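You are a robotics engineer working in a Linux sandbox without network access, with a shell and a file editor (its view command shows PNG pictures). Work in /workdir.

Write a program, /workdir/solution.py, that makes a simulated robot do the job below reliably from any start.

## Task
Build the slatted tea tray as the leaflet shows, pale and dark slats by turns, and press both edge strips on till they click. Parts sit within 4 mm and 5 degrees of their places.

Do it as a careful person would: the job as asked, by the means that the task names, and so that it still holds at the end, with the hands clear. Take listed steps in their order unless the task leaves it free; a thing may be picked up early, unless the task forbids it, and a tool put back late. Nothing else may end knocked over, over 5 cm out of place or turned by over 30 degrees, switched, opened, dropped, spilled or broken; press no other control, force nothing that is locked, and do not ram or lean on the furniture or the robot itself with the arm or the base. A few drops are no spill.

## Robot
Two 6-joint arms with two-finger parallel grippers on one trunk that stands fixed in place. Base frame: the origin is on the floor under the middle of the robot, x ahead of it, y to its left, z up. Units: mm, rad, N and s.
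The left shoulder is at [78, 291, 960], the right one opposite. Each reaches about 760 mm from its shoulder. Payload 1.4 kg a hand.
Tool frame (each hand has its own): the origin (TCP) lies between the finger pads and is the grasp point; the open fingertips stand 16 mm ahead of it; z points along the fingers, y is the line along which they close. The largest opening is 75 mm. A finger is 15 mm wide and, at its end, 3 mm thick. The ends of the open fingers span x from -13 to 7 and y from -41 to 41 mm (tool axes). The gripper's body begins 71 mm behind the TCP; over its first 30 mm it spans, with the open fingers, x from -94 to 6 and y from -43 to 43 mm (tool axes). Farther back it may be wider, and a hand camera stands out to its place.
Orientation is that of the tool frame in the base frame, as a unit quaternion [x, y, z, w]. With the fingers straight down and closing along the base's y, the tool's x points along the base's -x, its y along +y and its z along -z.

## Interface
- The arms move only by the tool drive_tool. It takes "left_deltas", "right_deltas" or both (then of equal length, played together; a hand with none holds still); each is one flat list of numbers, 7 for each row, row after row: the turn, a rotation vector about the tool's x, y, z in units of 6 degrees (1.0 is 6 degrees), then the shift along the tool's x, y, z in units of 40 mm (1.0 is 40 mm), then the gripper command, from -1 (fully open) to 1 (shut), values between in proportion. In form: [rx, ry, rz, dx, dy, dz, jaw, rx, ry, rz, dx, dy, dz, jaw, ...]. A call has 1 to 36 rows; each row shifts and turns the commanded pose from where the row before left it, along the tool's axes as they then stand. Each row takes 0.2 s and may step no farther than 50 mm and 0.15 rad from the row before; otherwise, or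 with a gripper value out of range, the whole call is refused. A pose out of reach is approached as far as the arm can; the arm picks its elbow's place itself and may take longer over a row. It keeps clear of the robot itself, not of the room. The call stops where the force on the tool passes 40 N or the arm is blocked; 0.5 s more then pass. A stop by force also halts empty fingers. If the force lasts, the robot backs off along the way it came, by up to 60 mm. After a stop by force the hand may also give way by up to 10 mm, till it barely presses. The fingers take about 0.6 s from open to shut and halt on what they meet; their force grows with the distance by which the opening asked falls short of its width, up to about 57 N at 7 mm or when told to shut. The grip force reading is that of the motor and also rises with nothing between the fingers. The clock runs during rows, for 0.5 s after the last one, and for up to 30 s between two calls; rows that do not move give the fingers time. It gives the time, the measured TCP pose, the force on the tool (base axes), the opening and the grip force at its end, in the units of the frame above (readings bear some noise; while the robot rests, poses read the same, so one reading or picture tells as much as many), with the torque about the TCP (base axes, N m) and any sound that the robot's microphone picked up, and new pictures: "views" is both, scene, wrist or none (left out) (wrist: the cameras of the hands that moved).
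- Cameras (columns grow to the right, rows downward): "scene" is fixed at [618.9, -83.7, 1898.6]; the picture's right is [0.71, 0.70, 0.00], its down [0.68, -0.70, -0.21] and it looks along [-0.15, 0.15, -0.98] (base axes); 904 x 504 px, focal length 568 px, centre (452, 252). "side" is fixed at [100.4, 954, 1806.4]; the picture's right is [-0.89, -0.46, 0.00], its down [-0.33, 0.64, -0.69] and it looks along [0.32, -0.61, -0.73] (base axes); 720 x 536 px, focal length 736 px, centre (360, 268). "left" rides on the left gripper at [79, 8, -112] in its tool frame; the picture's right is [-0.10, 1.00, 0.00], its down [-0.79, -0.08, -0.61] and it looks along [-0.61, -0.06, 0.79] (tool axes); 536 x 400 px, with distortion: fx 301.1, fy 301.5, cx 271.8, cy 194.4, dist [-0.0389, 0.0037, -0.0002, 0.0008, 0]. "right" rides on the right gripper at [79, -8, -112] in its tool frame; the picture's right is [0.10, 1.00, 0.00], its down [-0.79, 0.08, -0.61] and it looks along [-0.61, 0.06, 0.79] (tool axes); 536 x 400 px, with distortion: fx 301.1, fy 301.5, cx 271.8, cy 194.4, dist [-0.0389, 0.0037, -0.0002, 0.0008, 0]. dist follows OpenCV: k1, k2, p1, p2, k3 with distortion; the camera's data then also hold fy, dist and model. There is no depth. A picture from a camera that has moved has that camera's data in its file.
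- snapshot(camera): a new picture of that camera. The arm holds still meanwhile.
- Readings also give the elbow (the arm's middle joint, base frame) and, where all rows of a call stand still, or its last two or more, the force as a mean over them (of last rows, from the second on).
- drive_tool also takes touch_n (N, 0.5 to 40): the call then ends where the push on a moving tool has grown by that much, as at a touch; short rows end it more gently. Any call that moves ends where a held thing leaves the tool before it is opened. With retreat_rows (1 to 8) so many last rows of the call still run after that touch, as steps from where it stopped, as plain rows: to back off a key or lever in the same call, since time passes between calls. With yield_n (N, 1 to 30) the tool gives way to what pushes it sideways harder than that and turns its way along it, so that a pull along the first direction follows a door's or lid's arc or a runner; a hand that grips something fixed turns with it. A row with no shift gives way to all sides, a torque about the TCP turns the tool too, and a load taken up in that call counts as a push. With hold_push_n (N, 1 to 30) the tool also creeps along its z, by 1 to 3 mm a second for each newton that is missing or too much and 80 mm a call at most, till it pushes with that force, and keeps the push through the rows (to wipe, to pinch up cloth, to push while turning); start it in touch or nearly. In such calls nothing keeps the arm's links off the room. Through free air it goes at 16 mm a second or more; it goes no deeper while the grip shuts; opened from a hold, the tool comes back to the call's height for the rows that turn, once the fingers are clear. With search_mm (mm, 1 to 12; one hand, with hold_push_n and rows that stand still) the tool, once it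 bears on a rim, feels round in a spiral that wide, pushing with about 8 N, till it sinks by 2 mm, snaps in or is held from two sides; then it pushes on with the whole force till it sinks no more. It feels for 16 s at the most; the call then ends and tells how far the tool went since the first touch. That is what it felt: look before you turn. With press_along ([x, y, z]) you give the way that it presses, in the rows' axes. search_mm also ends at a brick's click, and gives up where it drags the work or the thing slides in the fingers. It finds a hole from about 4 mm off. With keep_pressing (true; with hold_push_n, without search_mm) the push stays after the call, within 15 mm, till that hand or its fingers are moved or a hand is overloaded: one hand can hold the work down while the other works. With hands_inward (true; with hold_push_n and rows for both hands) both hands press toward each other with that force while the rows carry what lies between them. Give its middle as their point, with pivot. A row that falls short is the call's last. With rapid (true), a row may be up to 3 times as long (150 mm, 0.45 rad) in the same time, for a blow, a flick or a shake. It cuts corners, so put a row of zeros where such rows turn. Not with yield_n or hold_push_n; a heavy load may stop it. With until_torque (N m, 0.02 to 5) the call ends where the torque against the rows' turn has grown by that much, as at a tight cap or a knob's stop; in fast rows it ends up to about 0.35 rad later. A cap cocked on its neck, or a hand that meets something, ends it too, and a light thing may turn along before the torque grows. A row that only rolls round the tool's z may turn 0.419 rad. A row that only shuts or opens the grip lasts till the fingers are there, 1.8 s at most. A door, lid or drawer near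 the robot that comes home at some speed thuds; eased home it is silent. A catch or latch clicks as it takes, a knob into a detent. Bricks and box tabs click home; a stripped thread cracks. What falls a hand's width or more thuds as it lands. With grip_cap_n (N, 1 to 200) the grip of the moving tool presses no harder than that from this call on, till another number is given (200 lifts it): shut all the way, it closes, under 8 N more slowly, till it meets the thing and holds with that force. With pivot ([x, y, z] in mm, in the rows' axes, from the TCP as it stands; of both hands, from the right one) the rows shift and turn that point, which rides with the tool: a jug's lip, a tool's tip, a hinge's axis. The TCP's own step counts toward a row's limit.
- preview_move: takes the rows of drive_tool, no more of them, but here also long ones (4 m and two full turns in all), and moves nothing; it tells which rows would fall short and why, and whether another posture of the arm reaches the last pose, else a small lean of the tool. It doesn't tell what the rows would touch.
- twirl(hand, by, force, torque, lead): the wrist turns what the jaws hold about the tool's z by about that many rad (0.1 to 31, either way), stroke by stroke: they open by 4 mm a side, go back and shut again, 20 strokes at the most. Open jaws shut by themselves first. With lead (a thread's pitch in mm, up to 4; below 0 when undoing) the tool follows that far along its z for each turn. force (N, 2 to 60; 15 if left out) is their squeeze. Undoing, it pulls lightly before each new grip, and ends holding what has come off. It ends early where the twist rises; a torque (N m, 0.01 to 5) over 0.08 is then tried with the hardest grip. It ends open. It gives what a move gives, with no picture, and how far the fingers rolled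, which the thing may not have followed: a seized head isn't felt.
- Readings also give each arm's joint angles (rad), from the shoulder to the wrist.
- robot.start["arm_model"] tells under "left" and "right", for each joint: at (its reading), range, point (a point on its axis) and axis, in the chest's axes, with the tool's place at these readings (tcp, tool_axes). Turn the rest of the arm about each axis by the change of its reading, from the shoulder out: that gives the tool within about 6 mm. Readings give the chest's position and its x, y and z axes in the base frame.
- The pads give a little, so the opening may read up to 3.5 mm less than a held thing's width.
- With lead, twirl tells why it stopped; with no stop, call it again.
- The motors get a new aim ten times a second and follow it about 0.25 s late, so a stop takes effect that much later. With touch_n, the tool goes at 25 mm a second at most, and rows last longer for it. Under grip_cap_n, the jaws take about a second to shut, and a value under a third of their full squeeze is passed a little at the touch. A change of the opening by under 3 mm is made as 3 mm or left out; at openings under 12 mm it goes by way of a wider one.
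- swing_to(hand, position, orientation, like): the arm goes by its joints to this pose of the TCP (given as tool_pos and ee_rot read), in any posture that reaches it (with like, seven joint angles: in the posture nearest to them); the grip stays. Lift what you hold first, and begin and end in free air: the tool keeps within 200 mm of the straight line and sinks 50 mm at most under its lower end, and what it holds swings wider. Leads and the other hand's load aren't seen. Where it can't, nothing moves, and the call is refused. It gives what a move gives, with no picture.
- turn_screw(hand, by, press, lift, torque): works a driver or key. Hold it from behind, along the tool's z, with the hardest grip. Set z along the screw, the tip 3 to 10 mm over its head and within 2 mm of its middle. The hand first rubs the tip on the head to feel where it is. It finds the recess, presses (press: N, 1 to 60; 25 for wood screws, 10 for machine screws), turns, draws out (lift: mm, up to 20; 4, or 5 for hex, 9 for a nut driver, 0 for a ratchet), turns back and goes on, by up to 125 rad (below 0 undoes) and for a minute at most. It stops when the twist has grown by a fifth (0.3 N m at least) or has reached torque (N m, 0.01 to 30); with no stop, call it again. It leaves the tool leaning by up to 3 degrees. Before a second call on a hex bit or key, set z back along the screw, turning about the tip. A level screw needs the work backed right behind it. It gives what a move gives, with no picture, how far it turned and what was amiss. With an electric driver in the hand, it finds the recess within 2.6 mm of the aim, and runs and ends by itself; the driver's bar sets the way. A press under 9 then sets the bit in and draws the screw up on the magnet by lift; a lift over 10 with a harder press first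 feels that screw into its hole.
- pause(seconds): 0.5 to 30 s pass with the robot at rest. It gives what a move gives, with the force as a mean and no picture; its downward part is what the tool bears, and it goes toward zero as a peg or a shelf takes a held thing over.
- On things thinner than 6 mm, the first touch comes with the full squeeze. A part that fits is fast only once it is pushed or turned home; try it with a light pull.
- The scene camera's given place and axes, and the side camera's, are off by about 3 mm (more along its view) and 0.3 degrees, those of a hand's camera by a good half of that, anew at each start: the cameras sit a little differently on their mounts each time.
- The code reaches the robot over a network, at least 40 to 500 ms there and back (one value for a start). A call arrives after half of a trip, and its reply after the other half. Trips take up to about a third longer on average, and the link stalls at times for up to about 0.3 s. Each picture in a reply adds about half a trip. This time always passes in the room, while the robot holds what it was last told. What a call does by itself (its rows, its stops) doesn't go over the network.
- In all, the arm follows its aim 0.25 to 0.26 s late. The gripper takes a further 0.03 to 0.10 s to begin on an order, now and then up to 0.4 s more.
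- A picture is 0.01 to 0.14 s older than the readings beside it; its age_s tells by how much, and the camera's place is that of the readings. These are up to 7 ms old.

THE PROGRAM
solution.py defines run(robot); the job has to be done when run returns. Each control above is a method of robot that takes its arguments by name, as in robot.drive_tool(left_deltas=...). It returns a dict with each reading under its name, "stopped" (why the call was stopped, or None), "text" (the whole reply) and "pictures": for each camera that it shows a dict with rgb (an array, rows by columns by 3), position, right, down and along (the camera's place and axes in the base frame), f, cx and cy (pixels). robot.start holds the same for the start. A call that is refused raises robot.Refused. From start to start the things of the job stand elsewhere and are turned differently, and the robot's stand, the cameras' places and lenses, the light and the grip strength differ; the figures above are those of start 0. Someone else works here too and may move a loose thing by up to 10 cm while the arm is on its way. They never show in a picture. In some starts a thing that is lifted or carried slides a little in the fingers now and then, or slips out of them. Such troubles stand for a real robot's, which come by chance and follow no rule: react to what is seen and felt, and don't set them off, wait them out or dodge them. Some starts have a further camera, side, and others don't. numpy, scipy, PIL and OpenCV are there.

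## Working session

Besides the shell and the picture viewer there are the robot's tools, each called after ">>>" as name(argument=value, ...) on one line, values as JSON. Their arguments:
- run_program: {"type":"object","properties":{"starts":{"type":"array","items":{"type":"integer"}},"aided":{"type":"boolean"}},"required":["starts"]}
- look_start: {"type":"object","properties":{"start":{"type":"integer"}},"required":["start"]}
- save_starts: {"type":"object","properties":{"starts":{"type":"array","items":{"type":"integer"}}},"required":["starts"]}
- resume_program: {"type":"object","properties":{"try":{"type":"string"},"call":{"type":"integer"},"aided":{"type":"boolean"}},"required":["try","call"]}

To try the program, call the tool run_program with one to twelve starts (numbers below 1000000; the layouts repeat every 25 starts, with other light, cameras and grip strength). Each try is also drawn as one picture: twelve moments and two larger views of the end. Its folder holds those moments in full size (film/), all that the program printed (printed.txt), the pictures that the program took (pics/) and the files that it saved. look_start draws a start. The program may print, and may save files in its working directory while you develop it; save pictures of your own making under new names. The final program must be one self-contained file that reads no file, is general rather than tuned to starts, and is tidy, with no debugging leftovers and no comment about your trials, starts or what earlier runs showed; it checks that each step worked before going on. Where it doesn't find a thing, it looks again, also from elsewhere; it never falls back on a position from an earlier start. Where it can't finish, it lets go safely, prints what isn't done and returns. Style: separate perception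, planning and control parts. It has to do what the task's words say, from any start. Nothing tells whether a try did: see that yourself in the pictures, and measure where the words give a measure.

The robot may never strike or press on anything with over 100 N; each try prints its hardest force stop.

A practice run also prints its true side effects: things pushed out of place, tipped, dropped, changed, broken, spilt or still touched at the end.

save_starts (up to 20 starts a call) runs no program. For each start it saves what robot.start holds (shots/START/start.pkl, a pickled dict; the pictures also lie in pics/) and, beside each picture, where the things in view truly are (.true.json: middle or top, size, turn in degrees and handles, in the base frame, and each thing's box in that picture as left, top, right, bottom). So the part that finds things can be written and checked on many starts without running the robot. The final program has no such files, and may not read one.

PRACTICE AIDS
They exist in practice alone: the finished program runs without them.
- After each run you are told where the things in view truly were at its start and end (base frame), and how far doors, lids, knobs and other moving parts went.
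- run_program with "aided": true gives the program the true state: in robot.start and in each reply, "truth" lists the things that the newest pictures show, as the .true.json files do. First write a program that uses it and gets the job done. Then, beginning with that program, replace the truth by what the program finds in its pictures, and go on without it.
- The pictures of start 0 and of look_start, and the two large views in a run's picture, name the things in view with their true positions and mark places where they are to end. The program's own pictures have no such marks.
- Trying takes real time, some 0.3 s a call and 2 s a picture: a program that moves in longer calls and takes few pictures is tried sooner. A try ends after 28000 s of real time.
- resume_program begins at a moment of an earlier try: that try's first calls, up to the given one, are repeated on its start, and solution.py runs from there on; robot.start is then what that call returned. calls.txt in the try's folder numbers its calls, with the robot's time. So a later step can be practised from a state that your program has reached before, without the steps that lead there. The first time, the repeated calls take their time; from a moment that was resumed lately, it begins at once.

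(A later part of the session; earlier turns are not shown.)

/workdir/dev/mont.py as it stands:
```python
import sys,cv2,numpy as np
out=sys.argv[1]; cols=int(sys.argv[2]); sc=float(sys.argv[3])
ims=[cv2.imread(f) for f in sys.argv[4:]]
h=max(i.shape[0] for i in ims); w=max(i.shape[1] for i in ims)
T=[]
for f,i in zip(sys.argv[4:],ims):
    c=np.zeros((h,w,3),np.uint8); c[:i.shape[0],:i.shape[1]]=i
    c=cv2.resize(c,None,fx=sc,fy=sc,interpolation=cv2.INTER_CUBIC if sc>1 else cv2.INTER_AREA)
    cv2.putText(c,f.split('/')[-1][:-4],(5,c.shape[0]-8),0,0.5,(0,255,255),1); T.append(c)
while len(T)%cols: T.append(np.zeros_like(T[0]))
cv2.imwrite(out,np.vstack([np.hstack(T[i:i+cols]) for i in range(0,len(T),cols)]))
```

>>> run_program(starts=[32,42,45,47,25,27])

```text
start 32: the program ran to its end; ended at 1399 s after 683 calls; force stops 0; side effects: none; picture: runs/019_start32/film.png
truly, at the start (base frame, mm): tea tray frame middle [550.0, -53.0, 775.0], turned -89.0 degrees; drip pan middle [481.0, 280.0, 751.0], turned 4.0 degrees; notched bearer middle [518.0, 169.0, 750.0], turned 1.0 degrees; notched bearer middle [468.0, 130.0, 750.0], turned 0.0 degrees; pale slat middle [363.0, -339.0, 746.0], turned -89.0 degrees; dark slat middle [559.0, -329.0, 746.0], turned -89.0 degrees; pale slat middle [411.0, -311.0, 746.0], turned -91.0 degrees; dark slat middle [633.0, -323.0, 746.0], turned -95.0 degrees; pale slat middle [459.0, -353.0, 746.0], turned -87.0 degrees; dark slat middle [719.0, -287.0, 746.0], turned 99.0 degrees; pale slat middle [515.0, -353.0, 746.0], turned -89.0 degrees; edge strip middle [349.0, -51.0, 746.0], turned -87.0 degrees; edge strip middle [421.0, -67.0, 746.0], turned -90.0 degrees
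truly, at the end (base frame, mm): tea tray frame middle [439.0, -48.0, 775.0], turned -90.0 degrees; drip pan middle [441.0, -48.0, 763.0], turned -90.0 degrees; notched bearer middle [399.0, -48.0, 786.0], turned -90.0 degrees; notched bearer middle [479.0, -48.0, 786.0], turned -90.0 degrees; pale slat middle [439.0, -11.0, 794.0], turned 0.0 degrees; dark slat middle [440.0, 26.0, 794.0], turned -180.0 degrees; pale slat middle [437.0, -85.0, 794.0], turned 0.0 degrees; dark slat middle [437.0, -122.0, 794.0], turned -180.0 degrees; pale slat middle [439.0, 62.0, 794.0], turned 0.0 degrees; dark slat middle [438.0, -48.0, 794.0], turned 180.0 degrees; pale slat middle [437.0, -159.0, 794.0], turned 0.0 degrees; edge strip middle [363.0, -48.0, 808.0], turned -91.0 degrees; edge strip middle [459.0, 222.0, 746.0], turned 0.0 degrees; short upright middle [457.0, 550.0, 790.0], turned -90.0 degrees; short upright middle [457.0, 490.0, 790.0], turned -90.0 degrees; short upright middle [457.0, 430.0, 790.0], turned -90.0 degrees
Setback: the edge strip is not where it was
Setback: the edge strip is not where it was
Setback: the edge strip is not where it was
Setback: the edge strip is not where it was
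Setback: the edge strip is not where it was
Setback: the edge strip is not where it was
Setback: the edge strip is not where it was
Not done: 1 x edge strip not in place; edge strip not clicked home
END cpu 128 wall 1480 11 seated 0 clicked

start 42: the program ran to its end; ended at 738 s after 493 calls; force stops 0; side effects: none; picture: runs/019_start42/film.png
truly, at the start (base frame, mm): tea tray frame middle [569.0, -87.0, 775.0], turned -93.0 degrees; drip pan middle [487.0, 303.0, 751.0], turned 1.0 degrees; notched bearer middle [461.0, 187.0, 750.0], turned -3.0 degrees; notched bearer middle [529.0, 136.0, 750.0], turned 2.0 degrees; pale slat middle [348.0, -353.0, 746.0], turned -88.0 degrees; dark slat middle [580.0, -343.0, 746.0], turned -97.0 degrees; pale slat middle [404.0, -346.0, 746.0], turned -86.0 degrees; dark slat middle [637.0, -331.0, 746.0], turned 88.0 degrees; pale slat middle [457.0, -334.0, 746.0], turned -90.0 degrees; dark slat middle [782.0, -374.0, 746.0], turned 21.0 degrees; pale slat middle [499.0, -336.0, 746.0], turned -88.0 degrees; edge strip middle [348.0, -77.0, 746.0], turned -88.0 degrees; edge strip middle [420.0, -50.0, 746.0], turned -83.0 degrees; short upright middle [457.0, 430.0, 790.0], turned -90.0 degrees; short upright middle [457.0, 490.0, 790.0], turned -90.0 degrees; short upright middle [457.0, 550.0, 790.0], turned -90.0 degrees
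truly, at the end (base frame, mm): tea tray frame middle [428.0, -48.0, 775.0], turned -90.0 degrees; drip pan middle [429.0, -48.0, 763.0], turned -90.0 degrees; notched bearer middle [388.0, -48.0, 786.0], turned -90.0 degrees; notched bearer middle [468.0, -48.0, 786.0], turned -90.0 degrees; pale slat middle [426.0, -85.0, 794.0], turned -1.0 degrees; dark slat middle [426.0, 26.0, 794.0], turned 180.0 degrees; pale slat middle [429.0, -159.0, 794.0], turned 0.0 degrees; dark slat middle [426.0, -48.0, 794.0], turned 180.0 degrees; pale slat middle [426.0, -11.0, 794.0], turned 0.0 degrees; dark slat middle [784.0, -375.0, 746.0], turned 21.0 degrees; pale slat middle [427.0, 63.0, 794.0], turned 0.0 degrees; edge strip middle [471.0, 247.0, 746.0], turned 0.0 degrees; edge strip middle [558.0, -451.0, 746.0], turned -180.0 degrees; short upright middle [457.0, 490.0, 790.0], turned -90.0 degrees; short upright middle [457.0, 550.0, 790.0], turned -90.0 degrees; short upright middle [457.0, 430.0, 790.0], turned -90.0 degrees
Setback: right arm: stopped in row 15 (right hand): the arm was blocked (hand on something outside); the commanded pose is now the measured one
Setback: right arm: out of reach
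Setback: right arm: out of reach
Setback: right arm: out of reach
Setback: right arm: out of reach
Setback: right arm: out of reach
Setback: right arm: out of reach
Setback: right arm: out of reach
Setback: right arm: out of reach
Not done: 1 x dark slat not in place; 2 x edge strip not in place
END cpu 83 wall 914 9 seated 0 clicked

start 45: the program ran to its end; ended at 1081 s after 676 calls; force stops 0; side effects: none; picture: runs/019_start45/film.png
truly, at the start (base frame, mm): tea tray frame middle [643.0, 108.0, 775.0], turned -93.0 degrees; drip pan middle [544.0, 447.0, 751.0], turned 3.0 degrees; notched bearer middle [506.0, 338.0, 750.0], turned 0.0 degrees; notched bearer middle [513.0, 294.0, 750.0], turned -4.0 degrees; pale slat middle [383.0, -209.0, 746.0], turned -93.0 degrees; dark slat middle [579.0, -210.0, 746.0], turned -106.0 degrees; pale slat middle [462.0, -214.0, 746.0], turned -88.0 degrees; dark slat middle [688.0, -171.0, 746.0], turned -96.0 degrees; pale slat middle [507.0, -184.0, 746.0], turned -90.0 degrees; dark slat middle [770.0, -226.0, 746.0], turned 93.0 degrees; pale slat middle [563.0, -85.0, 746.0], turned 2.0 degrees; edge strip middle [389.0, 73.0, 746.0], turned -88.0 degrees; edge strip middle [463.0, 95.0, 746.0], turned -89.0 degrees
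truly, at the end (base frame, mm): tea tray frame middle [451.0, 97.0, 775.0], turned -90.0 degrees; drip pan middle [453.0, 97.0, 763.0], turned -90.0 degrees; notched bearer middle [491.0, 97.0, 786.0], turned -90.0 degrees; notched bearer middle [410.0, 97.0, 786.0], turned -90.0 degrees; pale slat middle [450.0, -14.0, 794.0], turned 180.0 degrees; dark slat middle [449.0, 23.0, 794.0], turned -180.0 degrees; pale slat middle [451.0, 60.0, 794.0], turned -180.0 degrees; dark slat middle [450.0, 97.0, 794.0], turned 180.0 degrees; pale slat middle [450.0, 134.0, 794.0], turned 180.0 degrees; dark slat middle [451.0, 171.0, 794.0], turned 180.0 degrees; pale slat middle [451.0, 208.0, 794.0], turned 0.0 degrees; edge strip middle [527.0, 97.0, 807.0], turned -90.0 degrees; edge strip middle [375.0, 97.0, 807.0], turned -90.0 degrees; short upright middle [507.0, 580.0, 790.0], turned -90.0 degrees; short upright middle [507.0, 640.0, 790.0], turned -90.0 degrees; short upright middle [507.0, 700.0, 790.0], turned -90.0 degrees
Setback: the edge strip is not where it was
The tray is built.
END cpu 120 wall 1215 12 seated 2 clicked

start 47: the program ran to its end; ended at 1359 s after 722 calls; force stops 0; side effects: none; picture: runs/019_start47/film.png
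truly, at the start (base frame, mm): tea tray frame middle [572.0, 61.0, 775.0], turned -90.0 degrees; drip pan middle [462.0, 394.0, 751.0], turned 5.0 degrees; notched bearer middle [521.0, 287.0, 750.0], turned -1.0 degrees; notched bearer middle [529.0, 242.0, 750.0], turned 2.0 degrees; pale slat middle [333.0, -220.0, 746.0], turned -97.0 degrees; dark slat middle [554.0, -219.0, 746.0], turned -88.0 degrees; pale slat middle [397.0, -255.0, 746.0], turned -84.0 degrees; dark slat middle [645.0, -155.0, 746.0], turned 140.0 degrees; pale slat middle [454.0, -230.0, 746.0], turned -93.0 degrees; dark slat middle [795.0, -273.0, 746.0], turned 83.0 degrees; pale slat middle [500.0, -255.0, 746.0], turned 87.0 degrees; edge strip middle [337.0, 33.0, 746.0], turned -94.0 degrees; edge strip middle [421.0, 17.0, 746.0], turned -101.0 degrees
truly, at the end (base frame, mm): tea tray frame middle [425.0, 49.0, 775.0], turned -91.0 degrees; drip pan middle [425.0, 48.0, 763.0], turned -91.0 degrees; notched bearer middle [466.0, 49.0, 786.0], turned -91.0 degrees; notched bearer middle [385.0, 50.0, 786.0], turned -91.0 degrees; pale slat middle [423.0, -61.0, 794.0], turned 179.0 degrees; dark slat middle [424.0, -24.0, 794.0], turned -1.0 degrees; pale slat middle [425.0, 86.0, 794.0], turned -1.0 degrees; dark slat middle [425.0, 49.0, 794.0], turned 179.0 degrees; pale slat middle [427.0, 161.0, 794.0], turned 179.0 degrees; dark slat middle [427.0, 124.0, 794.0], turned -1.0 degrees; pale slat middle [424.0, 13.0, 794.0], turned -1.0 degrees; edge strip middle [501.0, 48.0, 807.0], turned -91.0 degrees; edge strip middle [349.0, 50.0, 807.0], turned -91.0 degrees; short upright middle [457.0, 530.0, 790.0], turned -90.0 degrees; short upright middle [457.0, 590.0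, 790.0], turned -90.0 degrees; short upright middle [457.0, 650.0, 790.0], turned -90.0 degrees
Setback: the dark slat has shifted in the fingers
The tray is built.
END cpu 118 wall 1525 12 seated 2 clicked

start 25: the program ran to its end; ended at 1025 s after 580 calls; force stops 0; side effects: none; picture: runs/019_start25/film.png
truly, at the start (base frame, mm): tea tray frame middle [542.0, 103.0, 775.0], turned -89.0 degrees; drip pan middle [523.0, 425.0, 751.0], turned -3.0 degrees; notched bearer middle [515.0, 328.0, 750.0], turned 0.0 degrees; notched bearer middle [509.0, 292.0, 750.0], turned 2.0 degrees; pale slat middle [351.0, -231.0, 746.0], turned -102.0 degrees; dark slat middle [557.0, -184.0, 746.0], turned -90.0 degrees; pale slat middle [409.0, -201.0, 746.0], turned -92.0 degrees; dark slat middle [615.0, -160.0, 746.0], turned -98.0 degrees; pale slat middle [456.0, -192.0, 746.0], turned -90.0 degrees; dark slat middle [744.0, -114.0, 746.0], turned 33.0 degrees; pale slat middle [511.0, -203.0, 746.0], turned -92.0 degrees; edge strip middle [342.0, 90.0, 746.0], turned -94.0 degrees; edge strip middle [405.0, 98.0, 746.0], turned -90.0 degrees
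truly, at the end (base frame, mm): tea tray frame middle [425.0, 98.0, 775.0], turned -90.0 degrees; drip pan middle [426.0, 98.0, 763.0], turned -90.0 degrees; notched bearer middle [465.0, 98.0, 786.0], turned -90.0 degrees; notched bearer middle [385.0, 99.0, 786.0], turned -90.0 degrees; pale slat middle [426.0, -12.0, 794.0], turned 180.0 degrees; dark slat middle [424.0, 24.0, 794.0], turned 180.0 degrees; pale slat middle [425.0, 61.0, 794.0], turned 180.0 degrees; dark slat middle [424.0, 98.0, 794.0], turned -180.0 degrees; pale slat middle [426.0, 135.0, 794.0], turned 180.0 degrees; dark slat middle [424.0, 172.0, 794.0], turned 0.0 degrees; pale slat middle [425.0, 210.0, 794.0], turned 180.0 degrees; edge strip middle [501.0, 98.0, 807.0], turned -90.0 degrees; edge strip middle [349.0, 99.0, 807.0], turned -90.0 degrees; short upright middle [457.0, 580.0, 790.0], turned -90.0 degrees; short upright middle [457.0, 640.0, 790.0], turned -90.0 degrees; short upright middle [457.0, 700.0, 790.0], turned -90.0 degrees
The tray is built.
END cpu 98 wall 1207 12 seated 2 clicked

start 27: the program ran to its end; ended at 1186 s after 634 calls; force stops 0; side effects: none; picture: runs/019_start27/film.png
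truly, at the start (base frame, mm): tea tray frame middle [573.0, 84.0, 775.0], turned -91.0 degrees; drip pan middle [450.0, 453.0, 751.0], turned -3.0 degrees; notched bearer middle [480.0, 325.0, 750.0], turned 2.0 degrees; notched bearer middle [516.0, 283.0, 750.0], turned -1.0 degrees; pale slat middle [349.0, -180.0, 746.0], turned -77.0 degrees; dark slat middle [551.0, -177.0, 746.0], turned -92.0 degrees; pale slat middle [407.0, -188.0, 746.0], turned -89.0 degrees; dark slat middle [601.0, -172.0, 746.0], turned -97.0 degrees; pale slat middle [458.0, -255.0, 746.0], turned 83.0 degrees; dark slat middle [759.0, -190.0, 746.0], turned 59.0 degrees; pale slat middle [507.0, -180.0, 746.0], turned -91.0 degrees; edge strip middle [333.0, 128.0, 746.0], turned 91.0 degrees; edge strip middle [430.0, 57.0, 746.0], turned -95.0 degrees
truly, at the end (base frame, mm): tea tray frame middle [439.0, 80.0, 775.0], turned -89.0 degrees; drip pan middle [438.0, 80.0, 763.0], turned -89.0 degrees; notched bearer middle [479.0, 80.0, 786.0], turned -89.0 degrees; notched bearer middle [399.0, 79.0, 786.0], turned -89.0 degrees; pale slat middle [439.0, 42.0, 794.0], turned -179.0 degrees; dark slat middle [439.0, 5.0, 794.0], turned -179.0 degrees; pale slat middle [442.0, -31.0, 794.0], turned -180.0 degrees; dark slat middle [439.0, 79.0, 794.0], turned -179.0 degrees; pale slat middle [437.0, 116.0, 794.0], turned 1.0 degrees; dark slat middle [436.0, 153.0, 794.0], turned 1.0 degrees; pale slat middle [437.0, 190.0, 794.0], turned -179.0 degrees; edge strip middle [363.0, 78.0, 807.0], turned 91.0 degrees; edge strip middle [515.0, 81.0, 807.0], turned -89.0 degrees; short upright middle [457.0, 580.0, 790.0], turned -90.0 degrees; short upright middle [457.0, 640.0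, 790.0], turned -90.0 degrees; short upright middle [457.0, 700.0, 790.0], turned -90.0 degrees
The tray is built.
END cpu 104 wall 1369 12 seated 2 clicked
```

```bash
cd /workdir && cat dev/summ.py | head -40; cat dev/show.sh; grep -n "MISHAP\|carry_out\|hook\|pull_frame\|press_strip" runs/019_start32/trace.txt | cut -c1-170
```

```text
import sys,glob,re
for run in sys.argv[1:]:
  for d in sorted(glob.glob('/workdir/runs/%s*'%run)):
    print('==',d.split('/')[-1]); cur=None
    def flush():
        if cur: print('L%d %s | %ds c%d in%d w%d lk%s%s %s'%(cur['l'],cur['h'],cur['t1']-cur['t'],cur['c'],cur['i'],cur['w'],cur['k0'],'-%d'%cur['k'] if cur['k'] else '',cur['x']))
    n=0
    for l in open(d+'/trace.txt'):
        if not l.strip(): continue
        n+=1; m=re.match(r' *([\d.]+) #(\d+) ( *)(.*)',l)
        if not m: continue
        t,body=float(m[1]),re.sub(r' +',' ',m[4]).replace('[ ','[').replace(' ]',']')
        if len(m[3])<=1 and re.match('carry_out|pull_frame|hook|press_strip|recover|survey|look_round',body):
            flush(); body=re.sub(r'\.\d\b','',body).replace('carry_out ','').replace(' 740|','|'); body=re.sub(r' open\d+| c\d.*|edge |drip ','',body)
            cur=dict(h=body,t=t,t1=t,c=0,i=0,w=0,k=0,k0='',x='',l=n); continue
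        if not cur: continue
        cur['t1']=t
        if body.startswith('.'):
            cur['c']+=1
            if 'HEARD' in body: cur['x']+=' '+body.split('HEARD ')[1].upper()
        elif body.startswith('_work_in'): cur['i']+=1
        elif body.startswith('follow'): cur['w']+=1
        elif body.startswith('SLID'): cur['x']+=' '+re.sub(r'\.\d','',body)
        elif body.startswith('LOOK'):
            cur['k']=int(body.split()[1]); cur['k0']=cur['k0'] or cur['k']
            if 'FAILED' in body: cur['x']+=' FAILED%d'%cur['k']
            s=re.search(r'seat\[[^\]]*\]',body)
            if s and 'seat' not in cur['x']:
                v=[abs(float(x)) for x in s[0][5:-1].split()]
                if max(v)>2: cur['x']+=' '+s[0]
        elif body.startswith('MISHAP'): cur['x']+=' !'+body[7:60]
    flush()
#!/bin/bash
# show.sh run [from [to]]
d=$(ls -d /workdir/runs/$1* | head -1)
grep -v '^ *$' $d/trace.txt | sed -n "${2:-1},${3:-9999}p" | sed -E 's/ +/ /g; s/\[ /[/g; s/ \]/]/g; s/^ *([0-9.]+) (#[0-9]+) \. //; s/^ *[0-9.]+ #[0-9]+ //; s/([0-9])\.([] ])/\1\2/g; s/\.0([] ])/\1/g;  s/\] \[/][/g; s/ e \[/e[/; s/ F \[/F[/' | cut -c1-${W:-210}
20:  75.6 #20  carry_out edge strip(344.1 -52.7 740.0|-86.6) left off0 p10 open48 ->(312.0 -54.6 740.0|-90.0) plNone c0.0/0.0
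40: 115.5 #42  carry_out edge strip(417.0 -69.3 740.0|-89.9) right off0 p10 open38 ->(360.0 -55.9 740.0|90.0) plNone c0.5/0.0
62: 166.1 #63  pull_frame (494.2 -49.8 740.0|-90.0)
75: 188.8 #75  carry_out drip pan(477.3 277.8 740.0|4.1) left off8 p35 open28 ->(494.9 -51.0 752.0|-91.2) pl0 c0.0/0.1
124: 284.1 #131  carry_out edge strip(358.3 -57.0 740.0|90.3) left off0 p15 open42 ->(454.0 220.0 740.0|0.0) plNone c0.3/0.0
145: 320.9 #151  carry_out edge strip(313.7 -54.9 740.0|-90.0) left off0 p15 open48 ->(454.0 274.0 740.0|0.0) plNone c0.0/0.0
169: 361.5 #174  pull_frame (418.7 -52.6 740.0|-90.0)
181: 384.0 #185  carry_out bearer(513.0 166.6 740.0|1.2) left off0 p10 open30 ->(394.7 -49.3 775.5|-90.4) pl0 c0.0/0.0
210: 434.7 #218  carry_out bearer(463.4 128.0 740.0|0.3) left off56 p20 open20 ->(474.7 -49.9 775.6|-90.5) pl1 c1.3/0.0
275: 552.9 #285  carry_out pale slat(357.6 -342.0 740.0|-89.4) right off0 p10 open42 ->(434.8 -12.5 788.4|-0.5) pl1 c0.0/0.0
309: 618.3 #318  carry_out pale slat(405.9 -314.0 740.0|-91.4) right off0 p10 open42 ->(434.9 -87.4 788.5|-0.5) pl2 c0.0/0.0
337: 668.1 #347  carry_out pale slat(511.4 -355.7 740.0|-88.5) right off0 p10 open42 ->(434.1 -161.3 788.5|-0.5) pl3 c0.0/0.0
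367: 719.6 #377  carry_out pale slat(454.5 -356.1 740.0|-87.4) right off0 p20 open42 ->(435.7 60.9 788.5|-0.4) pl0 c0.0/0.0
401: 781.2 #410  carry_out dark slat(555.6 -331.9 740.0|-89.5) right off0 p15 open42 ->(435.9 23.7 788.6|-0.4) pl0 c0.0/0.0
463: 898.8 #469  hook dark slat(629.8 -325.7 739.9|85.6)
478: 941.4 #483  carry_out dark slat(530.3 -322.1 740.0|83.5) right off0 p10 open42 ->(434.5 -123.7 788.6|-0.5) pl2 c0.0/0.0
507:1002.8 #513  hook dark slat(715.8 -289.4 739.9|-80.1)
521:1046.3 #526  hook dark slat(597.2 -300.6 740.0|-84.7)
535:1083.9 #539  carry_out dark slat(536.4 -301.2 740.0|-95.1) right off0 p10 open42 ->(435.2 -50.0 788.6|-0.4) pl1 c0.0/0.0
569:1149.8 #574  carry_out edge strip(453.8 275.3 740.0|-0.1) left off0 p10 open48 ->(359.1 -49.4 800.9|-90.4) pl0 c0.0/0.0
599:1204.7 #607  press_strip edge strip(359.1 -49.8 802.5|-90.7)
602:1211.2 #610   MISHAP the edge strip is not where it was
612:1232.6 #619  press_strip edge strip(359.4 -50.1 802.1|-90.5)
615:1245.5 #622   MISHAP the edge strip is not where it was
624:1260.6 #630  press_strip edge strip(359.3 -50.1 802.1|-90.5)
627:1273.6 #634   MISHAP the edge strip is not where it was
636:1289.3 #642  press_strip edge strip(359.3 -50.2 802.1|-90.5)
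639:1302.3 #645   MISHAP the edge strip is not where it was
648:1317.5 #653  press_strip edge strip(359.3 -50.2 802.1|-90.5)
651:1330.5 #657   MISHAP the edge strip is not where it was
660:1346.1 #665  press_strip edge strip(359.2 -50.3 802.1|-90.4)
663:1359.0 #669   MISHAP the edge strip is not where it was
672:1374.6 #677  press_strip edge strip(359.2 -50.3 802.1|-90.4)
675:1387.5 #681   MISHAP the edge strip is not where it was
```

```bash
cd /workdir && grep -n "MISHAP\|carry_out\|hook\|pull_frame\|press_strip\|push" runs/019_start42/trace.txt | cut -c1-170
```

```text
20:  59.3 #20  carry_out edge strip(422.3 -41.7 740.0|-82.8) right off0 p15 open48 ->(562.0 -446.0 740.0|0.0) plNone c0.0/0.0
39:  89.3 #37  pull_frame (488.4 -42.5 740.0|90.0)
51: 108.9 #48  carry_out drip pan(489.7 311.0 740.0|0.7) left off0 p35 open28 ->(498.0 -44.5 752.0|-91.0) pl0 c0.0/0.0
86: 159.4 #90  carry_out edge strip(350.3 -69.3 740.0|-88.2) left off0 p15 open48 ->(472.0 256.0 740.0|0.0) plNone c0.0/0.0
106: 187.6 #109  pull_frame (421.8 -40.8 740.0|90.0)
118: 205.3 #120  carry_out bearer(462.3 195.3 740.0|-3.4) left off0 p10 open30 ->(390.0 -39.5 775.5|-89.9) pl1 c0.0/0.0
155: 251.6 #162  carry_out bearer(530.4 144.2 740.0|1.7) left off0 p25 open20 ->(470.1 -39.5 775.6|-90.0) pl0 c0.5/0.1
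187: 293.0 #197  carry_out pale slat(405.7 -338.7 740.0|-86.3) right off0 p10 open42 ->(429.8 -150.4 788.4|0.0) pl0 c0.0/0.0
221: 345.2 #231  carry_out pale slat(349.2 -346.5 740.0|-88.0) right off0 p10 open42 ->(430.1 -76.6 788.4|0.1) pl1 c0.0/0.0
253: 389.9 #264  carry_out pale slat(459.2 -326.5 740.0|-89.9) right off0 p10 open42 ->(430.1 -2.7 788.4|0.1) pl2 c0.0/0.0
280: 427.9 #293  carry_out pale slat(502.1 -327.9 740.0|-87.7) right off0 p15 open42 ->(430.0 70.9 788.4|0.1) pl3 c0.0/0.0
331: 499.3 #343  carry_out dark slat(582.7 -335.8 739.9|83.1) right off0 p15 open42 ->(430.5 33.8 788.5|0.2) pl2 c0.3/0.0
366: 554.0 #379  hook dark slat(640.2 -323.9 739.9|-91.7)
367: 554.0 #379   push right [ 658.  -324.4  759.6] [ 82.4   1.7 -18.9] by [-120.8    4.3    0. ] c0.2
384: 594.2 #396  carry_out dark slat(530.9 -321.6 740.0|-94.9) right off0 p10 open42 ->(430.3 -39.8 788.5|-0.2) pl1 c0.0/0.0
439: 678.9 #449  hook dark slat(785.0 -366.4 740.0|21.1)
440: 678.9 #449   push right [ 758.6 -395.   755. ] [ 74.7   5.7 -48.7] by [-63.8  48.2   0. ] c3.0
451: 702.0 #460    MISHAP right arm: stopped in row 15 (right hand): the arm was blocked (hand on something outside); the commanded pose is now the measured one
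459: 714.1 #466     MISHAP right arm: out of reach
466: 718.5 #471     MISHAP right arm: out of reach
473: 722.7 #476     MISHAP right arm: out of reach
480: 727.0 #481     MISHAP right arm: out of reach
487: 731.5 #486     MISHAP right arm: out of reach
494: 735.8 #491     MISHAP right arm: out of reach
495: 736.9 #492   MISHAP right arm: out of reach
496: 738.1 #493   MISHAP right arm: out of reach
```

```bash
cd /workdir && dev/show.sh 019_start42 436 470; dev/show.sh 019_start32 569 616; tail -22 runs/019_start42/calls.txt | head -3 | cut -c1-600; grep -n "^460\|^459\|^461\|^462\|^463\|^464\|^465\|^466" runs/019_start42/calls.txt | cut -c1-400
```

```text
r [426.1 -40.2 800.2]e[2.6 0.9 1][0.1 -0.1 -0.2]F[-2.1 -0.9 0.4] o32 
r [422.7 -42.8 835.7]e[0.4 -1.7 -5.5][-0.4 0.8 -0]F[0.5 0.4 -1] o32 
LOOK 82 ok r[0.4 0 0][0 -0 -0] l[0 0 -0][0 -0 0] seat[-1 -0.1 -0.1 -1 -0.7 -0.4] M88 fr91 pa74 pa71
hook dark slat(785 -366.4 740.0|21.1)
push right [758.6 -395 755][74.7 5.7 -48.7] by [-63.8 48.2 0] c3.0
r [764.6 -394.2 850.5]e[6 0.8 10.3][0 0.2 -0.6]F[-4.9 1 0.8] o0 
LOOK 83 ok r[-0.4 -0.9 -0.2][-0.3 0.1 -0] M86 
r [763.9 -396.3 794.1]e[5.2 -0.9 4.3][0.1 1.8 -0.5]F[-4.8 1.4 1.2] o0 
LOOK 84 ok r[0.5 -0 -0.1][-0.3 0 0] M90 
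r [763.7 -397 775.5]e[4.9 -1.7 2.6][0.1 1.9 -0.5]F[-4.2 0.6 0.6] o0 
r [763.6 -397 775.3]e[8.8 -3.1 4.6][0.1 3.4 -0.9]F[-4.5 1.4 1] o0 
r [764.4 -396.5 767.4]e[13.7 -3.1 -1.5][0.3 4.5 -1.4]F[-4.2 -0.1 1.4] o0 
r [764.4 -396.5 767.3]e[18.3 -3.9 -6][0.4 5.7 -1.9]F[-4.2 -0.5 0.8] o0 
r [764.4 -396.5 767.2]e[22.9 -4.9 -10.6][0.5 6.8 -2.4]F[-4.6 -0.2 1.1] o0 
r [767.8 -398.2 758]e[26.3 -6.1 14.8][-0.3 5.2 -2.8]F[-1.3 -0.2 2.9] o0 
MISHAP right arm: stopped in row 15 (right hand): the arm was blocked (hand on something outside); the commanded pose is now the measured one
recover
l [285.4 195 930.1]e[0.8 1.4 -0.3][0.3 0.4 0.1]F[-3.5 1.4 -2.6] o74.6 
l [286.3 195.3 929.8]e[0.7 0 -0.1][0.5 0.4 0]F[-1.8 0.1 -0.9] o74.6 
r [769 -398.6 759.4]e[-0.1 0 -0.3][-0.1 0.1 -0]F[-6 0.2 0] o0 
r [767.9 -398.4 829.8]e[-0.9 0.3 -8.7][0.2 1 0.1]F[-8.2 -0.2 -2.9] o0 
survey
l [178.3 519.7 991.3]e[0.7 -0.9 1.4][0.3 0.1 -0.5]F[-0.4 -1.9 -2.4] o74.6 
MISHAP right arm: out of reach
recover
l [178.2 520.1 992.9]e[0.6 -0.2 1.6][0.1 0.2 -0.1]F[0.7 3.4 1.5] o74.6 
l [177.6 519.8 993.8]e[-0.8 -0.1 0.9][-0.1 0.1 0]F[-0.4 -1.2 -0.7] o74.6 
r [761 -401.8 835.9]e[0 -0.1 0.3][0 0 0]F[3.7 0.2 -0.9] o0 
r [760.7 -402.1 838.3]e[-0.3 -0.3 -1.3][0 0 -0.1]F[-5.1 1.7 -2.2] o0 
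survey
MISHAP right arm: out of reach
recover
l [177.6 519.8 994.6]e[0 0 0.8][0.2 -0 0.2]F[0.6 1 0.6] o74.6 
l [177.1 518.8 995.3]e[-0.2 -1.2 0.8][-0.2 0 -0.2]F[0.3 3.7 0.8] o74.6 
r [754.3 -412.5 840.5]e[0 0 0][0 0 0]F[-3.9 -0.1 -1.6] o0 
carry_out edge strip(453.8 275.3 740.0|-0.1) left off0 p10 open48 ->(359.1 -49.4 800.9|-90.4) pl0 c0.0/0.0
l [450.7 272.1 844]e[-0.9 -1.9 0.7][-0.1 -0.1 -0.5]F[-1.5 0.1 0.9] o48.1 
LOOK 102 ok l[-0.2 1.7 -1.6][0 0 -0] M96 fr71
l [453.1 274.1 779.3]e[1.3 -1.5 1.9][-0.2 -0.4 -0.5]F[0.4 -0.1 1.3] o48.1 
LOOK 103 ok l[0.4 0.4 -0.3][0.1 0.1 0] M85 fr81
l [450.8 275 775.8]e[0.1 -2.6 -0.2][-0 -0.1 -0.4]F[-8.8 0.3 1.5] o48.1 
l [451.4 275.3 776.8]e[-0 -2.3 -0.5][-0.1 0.2 -0.1]F[0.4 -0.4 0.5] o48.1 
l [453.1 275.5 763.3]e[1.4 -2.4 2][0 -0.5 -0.2]F[0.1 -0.4 1.2] o48.1 
l [451.5 275.8 760.7]e[0.9 -1.9 1][0.1 -0.3 -0.1]F[0.1 0.2 0.9] o48.1 
l [451.2 275.8 757.7]e[0.5 -1.9 9.9][0.1 -0 -0.1]F[-2 -0.7 5.7] o48.1 
tool left [0 0 0.9]
l [451.3 276.1 757.2]e[0.5 -1.5 4.4][0.1 -0.2 -0.1]F[1.9 -0.8 2.9] o48.1 
l [451.7 277.1 757]e[0.9 -0.7 4.2][0.4 -0.3 -0.1]F[1.1 -1 2] o29.2 
r [214.1 -285.1 930.3]e[0.4 -1.1 -0.1][-0 -0 0]F[-0.6 0.7 0.8] o74.8 
l [360.3 -45.5 845.1]e[0.6 0.7 -2.5][0.3 0 0.5]F[-2.2 3.7 -1.2] o29.2 [-2 -0.5 23.3 -2.2 2.9 31.1]
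tool left [0 -0 0]
LOOK 104 ok l[-0.7 0.4 0.1][0 0.1 0.1] r[1.5 0.2 0.4][0 -0.1 0] grip[-0.3 -0.2 1.4][-0.3 0.3 -0.2] off[-1.1 2 25.6 -1.2 3 31.5] M83 fr88 ed83 be54
l [358.6 -46.9 836.7]e[0.2 0.6 -2.9][0.4 0.2 0.3]F[-3.4 4.9 -0.9] o29.2 [-0.2 -0.9 16.4 -0.3 -0.6 23.8]
LOOK 105 ok l[0.1 0.2 0.4][-0.1 0 -0] r[0.3 0.2 -0.1][0 -0 0] grip[-0.2 0 0.1][-0.1 0 0] off[-0.6 0.9 16.3 -0.7 0.3 23.7] M73 fr87 ed73 be63 pa70
_work_in 
l [360.4 -47.8 825.4]e[0.7 -0.3 5.9][-0 -0 0.2]F[3 -3.4 3.3] o29.2 [0.7 1.3 3.8 0.5 1.1 14.1]
l [360 -48.2 821.4]e[1.4 -0.3 6][-0.4 -0.5 0.1]F[-4.1 4 1.2] o29.2 [0.6 1.5 3.1 0.6 0.5 6.6]
follow 
l [357.9 -49.7 819.4]e[0.2 -1.8 4.1][-0.3 0 0.1]F[-2.9 3.3 2] o29.2 [2 -1.1 1.5 2 -1.5 4.3]
l [358 -49.7 818.9]e[0.4 -1.6 10][-0.3 0 0.2]F[-1.6 1.8 3.5] o29.2 [2.1 -1.3 1 2 -1.2 3.8]
LOOK 106 ok l[-0.2 -0 -0.2][-0 -0 0] r[-0.1 -0.1 -0][-0 0 0] grip[-0.4 -0 0.1][0.2 1 0.1] off[1.6 -0.1 3.4 1.6 -0.5 2] M81 fr95 ed81 be61 pa74
l [357.9 -49.8 819.8]e[0.2 -1.7 4.7][-0.3 0 0.1]F[2.4 -1.2 1.7] o29.2 [2 -1.3 4 2 -1.2 2.7]
l [358.9 -50.3 818.2]e[1.3 -2.2 3][-0.4 -0.3 0.3]F[0.4 0.6 0.7] o38.2 
l [357.9 -49.5 836.6]e[1 0.9 -4.5][0.5 0.3 0.2]F[5.2 -6.2 -1.2] o38.2 
LOOK 107 ok l[-0.1 -0.3 0.4][-0 0 0.1] r[0 -0.2 -0.1][0 -0 -0] seat[0.4 -0.1 1.5 0.4 -0.5 1.6] M82 fr95 be67 pa68
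press_strip edge strip(359.1 -49.8 802.5|-90.7)
l [355.5 -51.5 844]e[-0.8 -2.4 0.8][-0.1 0 -0.5]F[-2.9 3.3 -0.5] o0 
LOOK 108 ok l[-0.9 0.6 -0.2][0.3 -0.1 0.1] seat[0.4 -0.1 1.5 0.4 -0.5 1.6] M44 fr97 ed44
MISHAP the edge strip is not where it was
recover
l [357.3 -51.7 844.8]e[-0.8 -1.3 0.7][-0.1 0.1 0]F[-1.9 2.7 0.6] o0 
l [357.6 -52 845.2]e[-0 -0.6 0.3][-0 -0.1 -0.1]F[-0.7 0.4 -0.4] o0 
r [212.3 -286.5 929.3]e[-0.3 -0.6 -0][0.1 -0 -0]F[0.1 0.9 0.4] o74.8 
r [212.1 -287.5 929.4]e[-0.2 -0.9 0.1][-0 -0.2 -0]F[0.4 1.4 -0.3] o74.8 
survey
l [180.3 518.4 989.4]e[2 -0.9 -0.4][0.3 -0.1 -0.2]F[1.5 1.2 0.1] o0 
r [177.6 -521.8 988.8]e[-0.4 -0.4 -1.4][0.1 -0.2 0.4]F[0 2.1 -1.2] o74.8 
SURVEY frame(435.7 -50.2 740.0|-90.4) seated seated edge strip(455.9 220.7 739.8|0.2) seated seated seated seated seated seated seated seated seated
press_strip edge strip(359.4 -50.1 802.1|-90.5)
l [360.5 -47 844.8]e[0.9 -0.2 1.5][0 -0.1 0.3]F[-0.3 0.6 0.5] o0 
LOOK 109 ok l[-0.6 0.5 0.1][0.3 0.1 -0] seat[0.4 -0.1 1.5 0.4 -0.5 1.6] M49 fr99* ed49
MISHAP the edge strip is not where it was
recover
472 719.4 s drive_tool
473 720.2 s drive_tool
474 721.0 s drive_tool
459:459 697.9 s drive_tool
460:460 702.0 s drive_tool
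461:461 702.7 s drive_tool
462:462 703.5 s drive_tool
463:463 704.3 s drive_tool
464:464 706.1 s drive_tool
465:465 712.7 s drive_tool
466:466 714.1 s drive_tool
```

View /workdir/runs/019_start42/film.png

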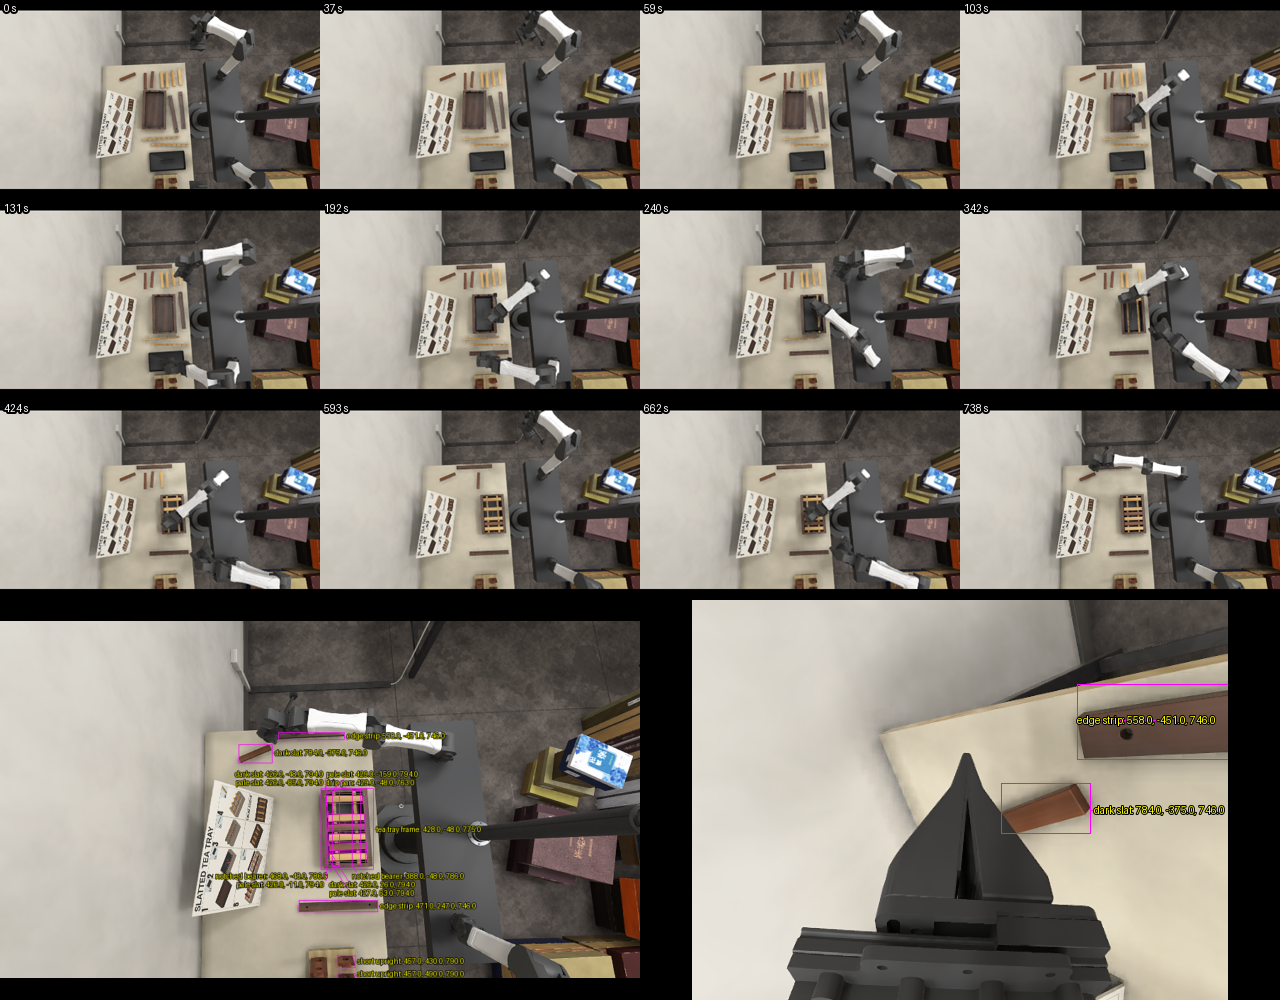

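```bash
cd /workdir && cat dev/mkres.py dev/state.py; python3 dev/mont.py /tmp/m.jpg 2 1.3 runs/019_start32/look107.jpg runs/019_start32/look108.jpg runs/019_start32/look109.jpg
```

```text
# mkres.py run look|end extra.py : builds a solution that resumes with the recorded state
import sys,glob,pickle,base64,zlib,subprocess
d=glob.glob('/workdir/runs/%s*'%sys.argv[1])[0]
start,looks,end=pickle.load(open(d+'/looks.pkl','rb'))
st=end if sys.argv[2]=='end' else looks[int(sys.argv[2])-1][0]
start=dict(start); start['pictures']={k:dict(p,rgb=None) for k,p in start['pictures'].items()}
blob=base64.b64encode(zlib.compress(pickle.dumps((start,st)))).decode()
open('/tmp/res_head.py','w').write('''
import base64,zlib
def resumed(robot):
    start,st=pickle.loads(zlib.decompress(base64.b64decode("%s")))
    now=robot.start; robot=_Robot(robot); robot.start=start
    job=Job(robot); load_world(job.world,st)
    now=robot.pause(seconds=0.5)
    for h,a in job.worker.arms.items():
        h.note(h.reading_in(now)); a.command=h.reading; h.opening=now[h.name+'_opening']; a.set_opening(0 if h.load else h.opening)
    return job
def run(robot):
    job=resumed(robot)
    try: go(job)
    except Exception as e: _p(traceback.format_exc()); print('EXC',repr(e))
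    pickle.dump((job.worker.robot.start,_T['looks'],dump_world(job.world)),open('looks.pkl','wb'))
'''%blob)
subprocess.run(['/workdir/dev/b','/tmp/res_head.py']+sys.argv[3:])
def dump_world(w):
    nodes=[None,w.frame.node]+[h.node for h in w.hands]
    return dict(parts=[(p.state,p.node.local,p.sigma,nodes.index(p.node.parent),p.place) for p in w.parts],clicked=[p.clicked for p in w.parts],
      hands=[(h.calibration.faults.copy(),h.calibration.covariance.copy(),h.calibration.play,h.calibration.reading,h.opening,w.parts.index(h.load) if h.load else None,h.camera.local) for h in w.hands],
      cams={k:(n.local,n.mean,n.covariance) for k,n in w.cameras.items()},
      masks=[None if m is None else np.packbits(m) for m in (w.table,w.foreign,w.ground)])
def load_world(w,d):
    nodes=[None,w.frame.node]+[h.node for h in w.hands]
    for p,(st,loc,sg,par,pl) in zip(w.parts,d['parts']):
        p.state,p.sigma,p.node.parent,p.place=st,sg,nodes[par],pl; p.node.expect(loc,sg)
    for h,(f,c,pl,r,o,l,cam) in zip(w.hands,d['hands']):
        k=h.calibration; k.faults,k.covariance,k.play,k.reading=f.copy(),c.copy(),pl,r; h.opening=o; h.load=None if l is None else w.parts[l]
        h.node.local=k.true_pose(r); h.camera.local=cam
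    for p,c in zip(w.parts,d.get('clicked',[])): p.clicked=c
    for k,(l,m,c) in d['cams'].items(): w.cameras[k].local=l
    w.table,w.foreign,w.ground=[None if m is None else np.unpackbits(m)[:GRID.shape[0]*GRID.shape[1]].reshape(GRID.shape[:2])>0 for m in d['masks']]
def overlay(views,outlines,scale=1.5):
    ims=[]
    for v in views.values():
        im=np.clip(v.image,0,255).astype(np.uint8)[...,::-1].copy(); im=cv2.resize(im,None,fx=scale,fy=scale)
        for o in outlines:
            if o.view is v:
                for q,w,e in zip(o.geometry()[1],o.weights,o.misses()):
                    cv2.circle(im,tuple(int(c) for c in ((q+0.5)*scale-0.5)*16),14,(0,255,0) if w>0 and abs(e)<0.6 else (255,255,0) if w>0 and abs(e)<1.2 else (0,0,255),-1,cv2.LINE_AA,4)
        ims.append(im)
    return np.hstack(ims)
```

View /workdir/runs/019_start32/look108.jpg

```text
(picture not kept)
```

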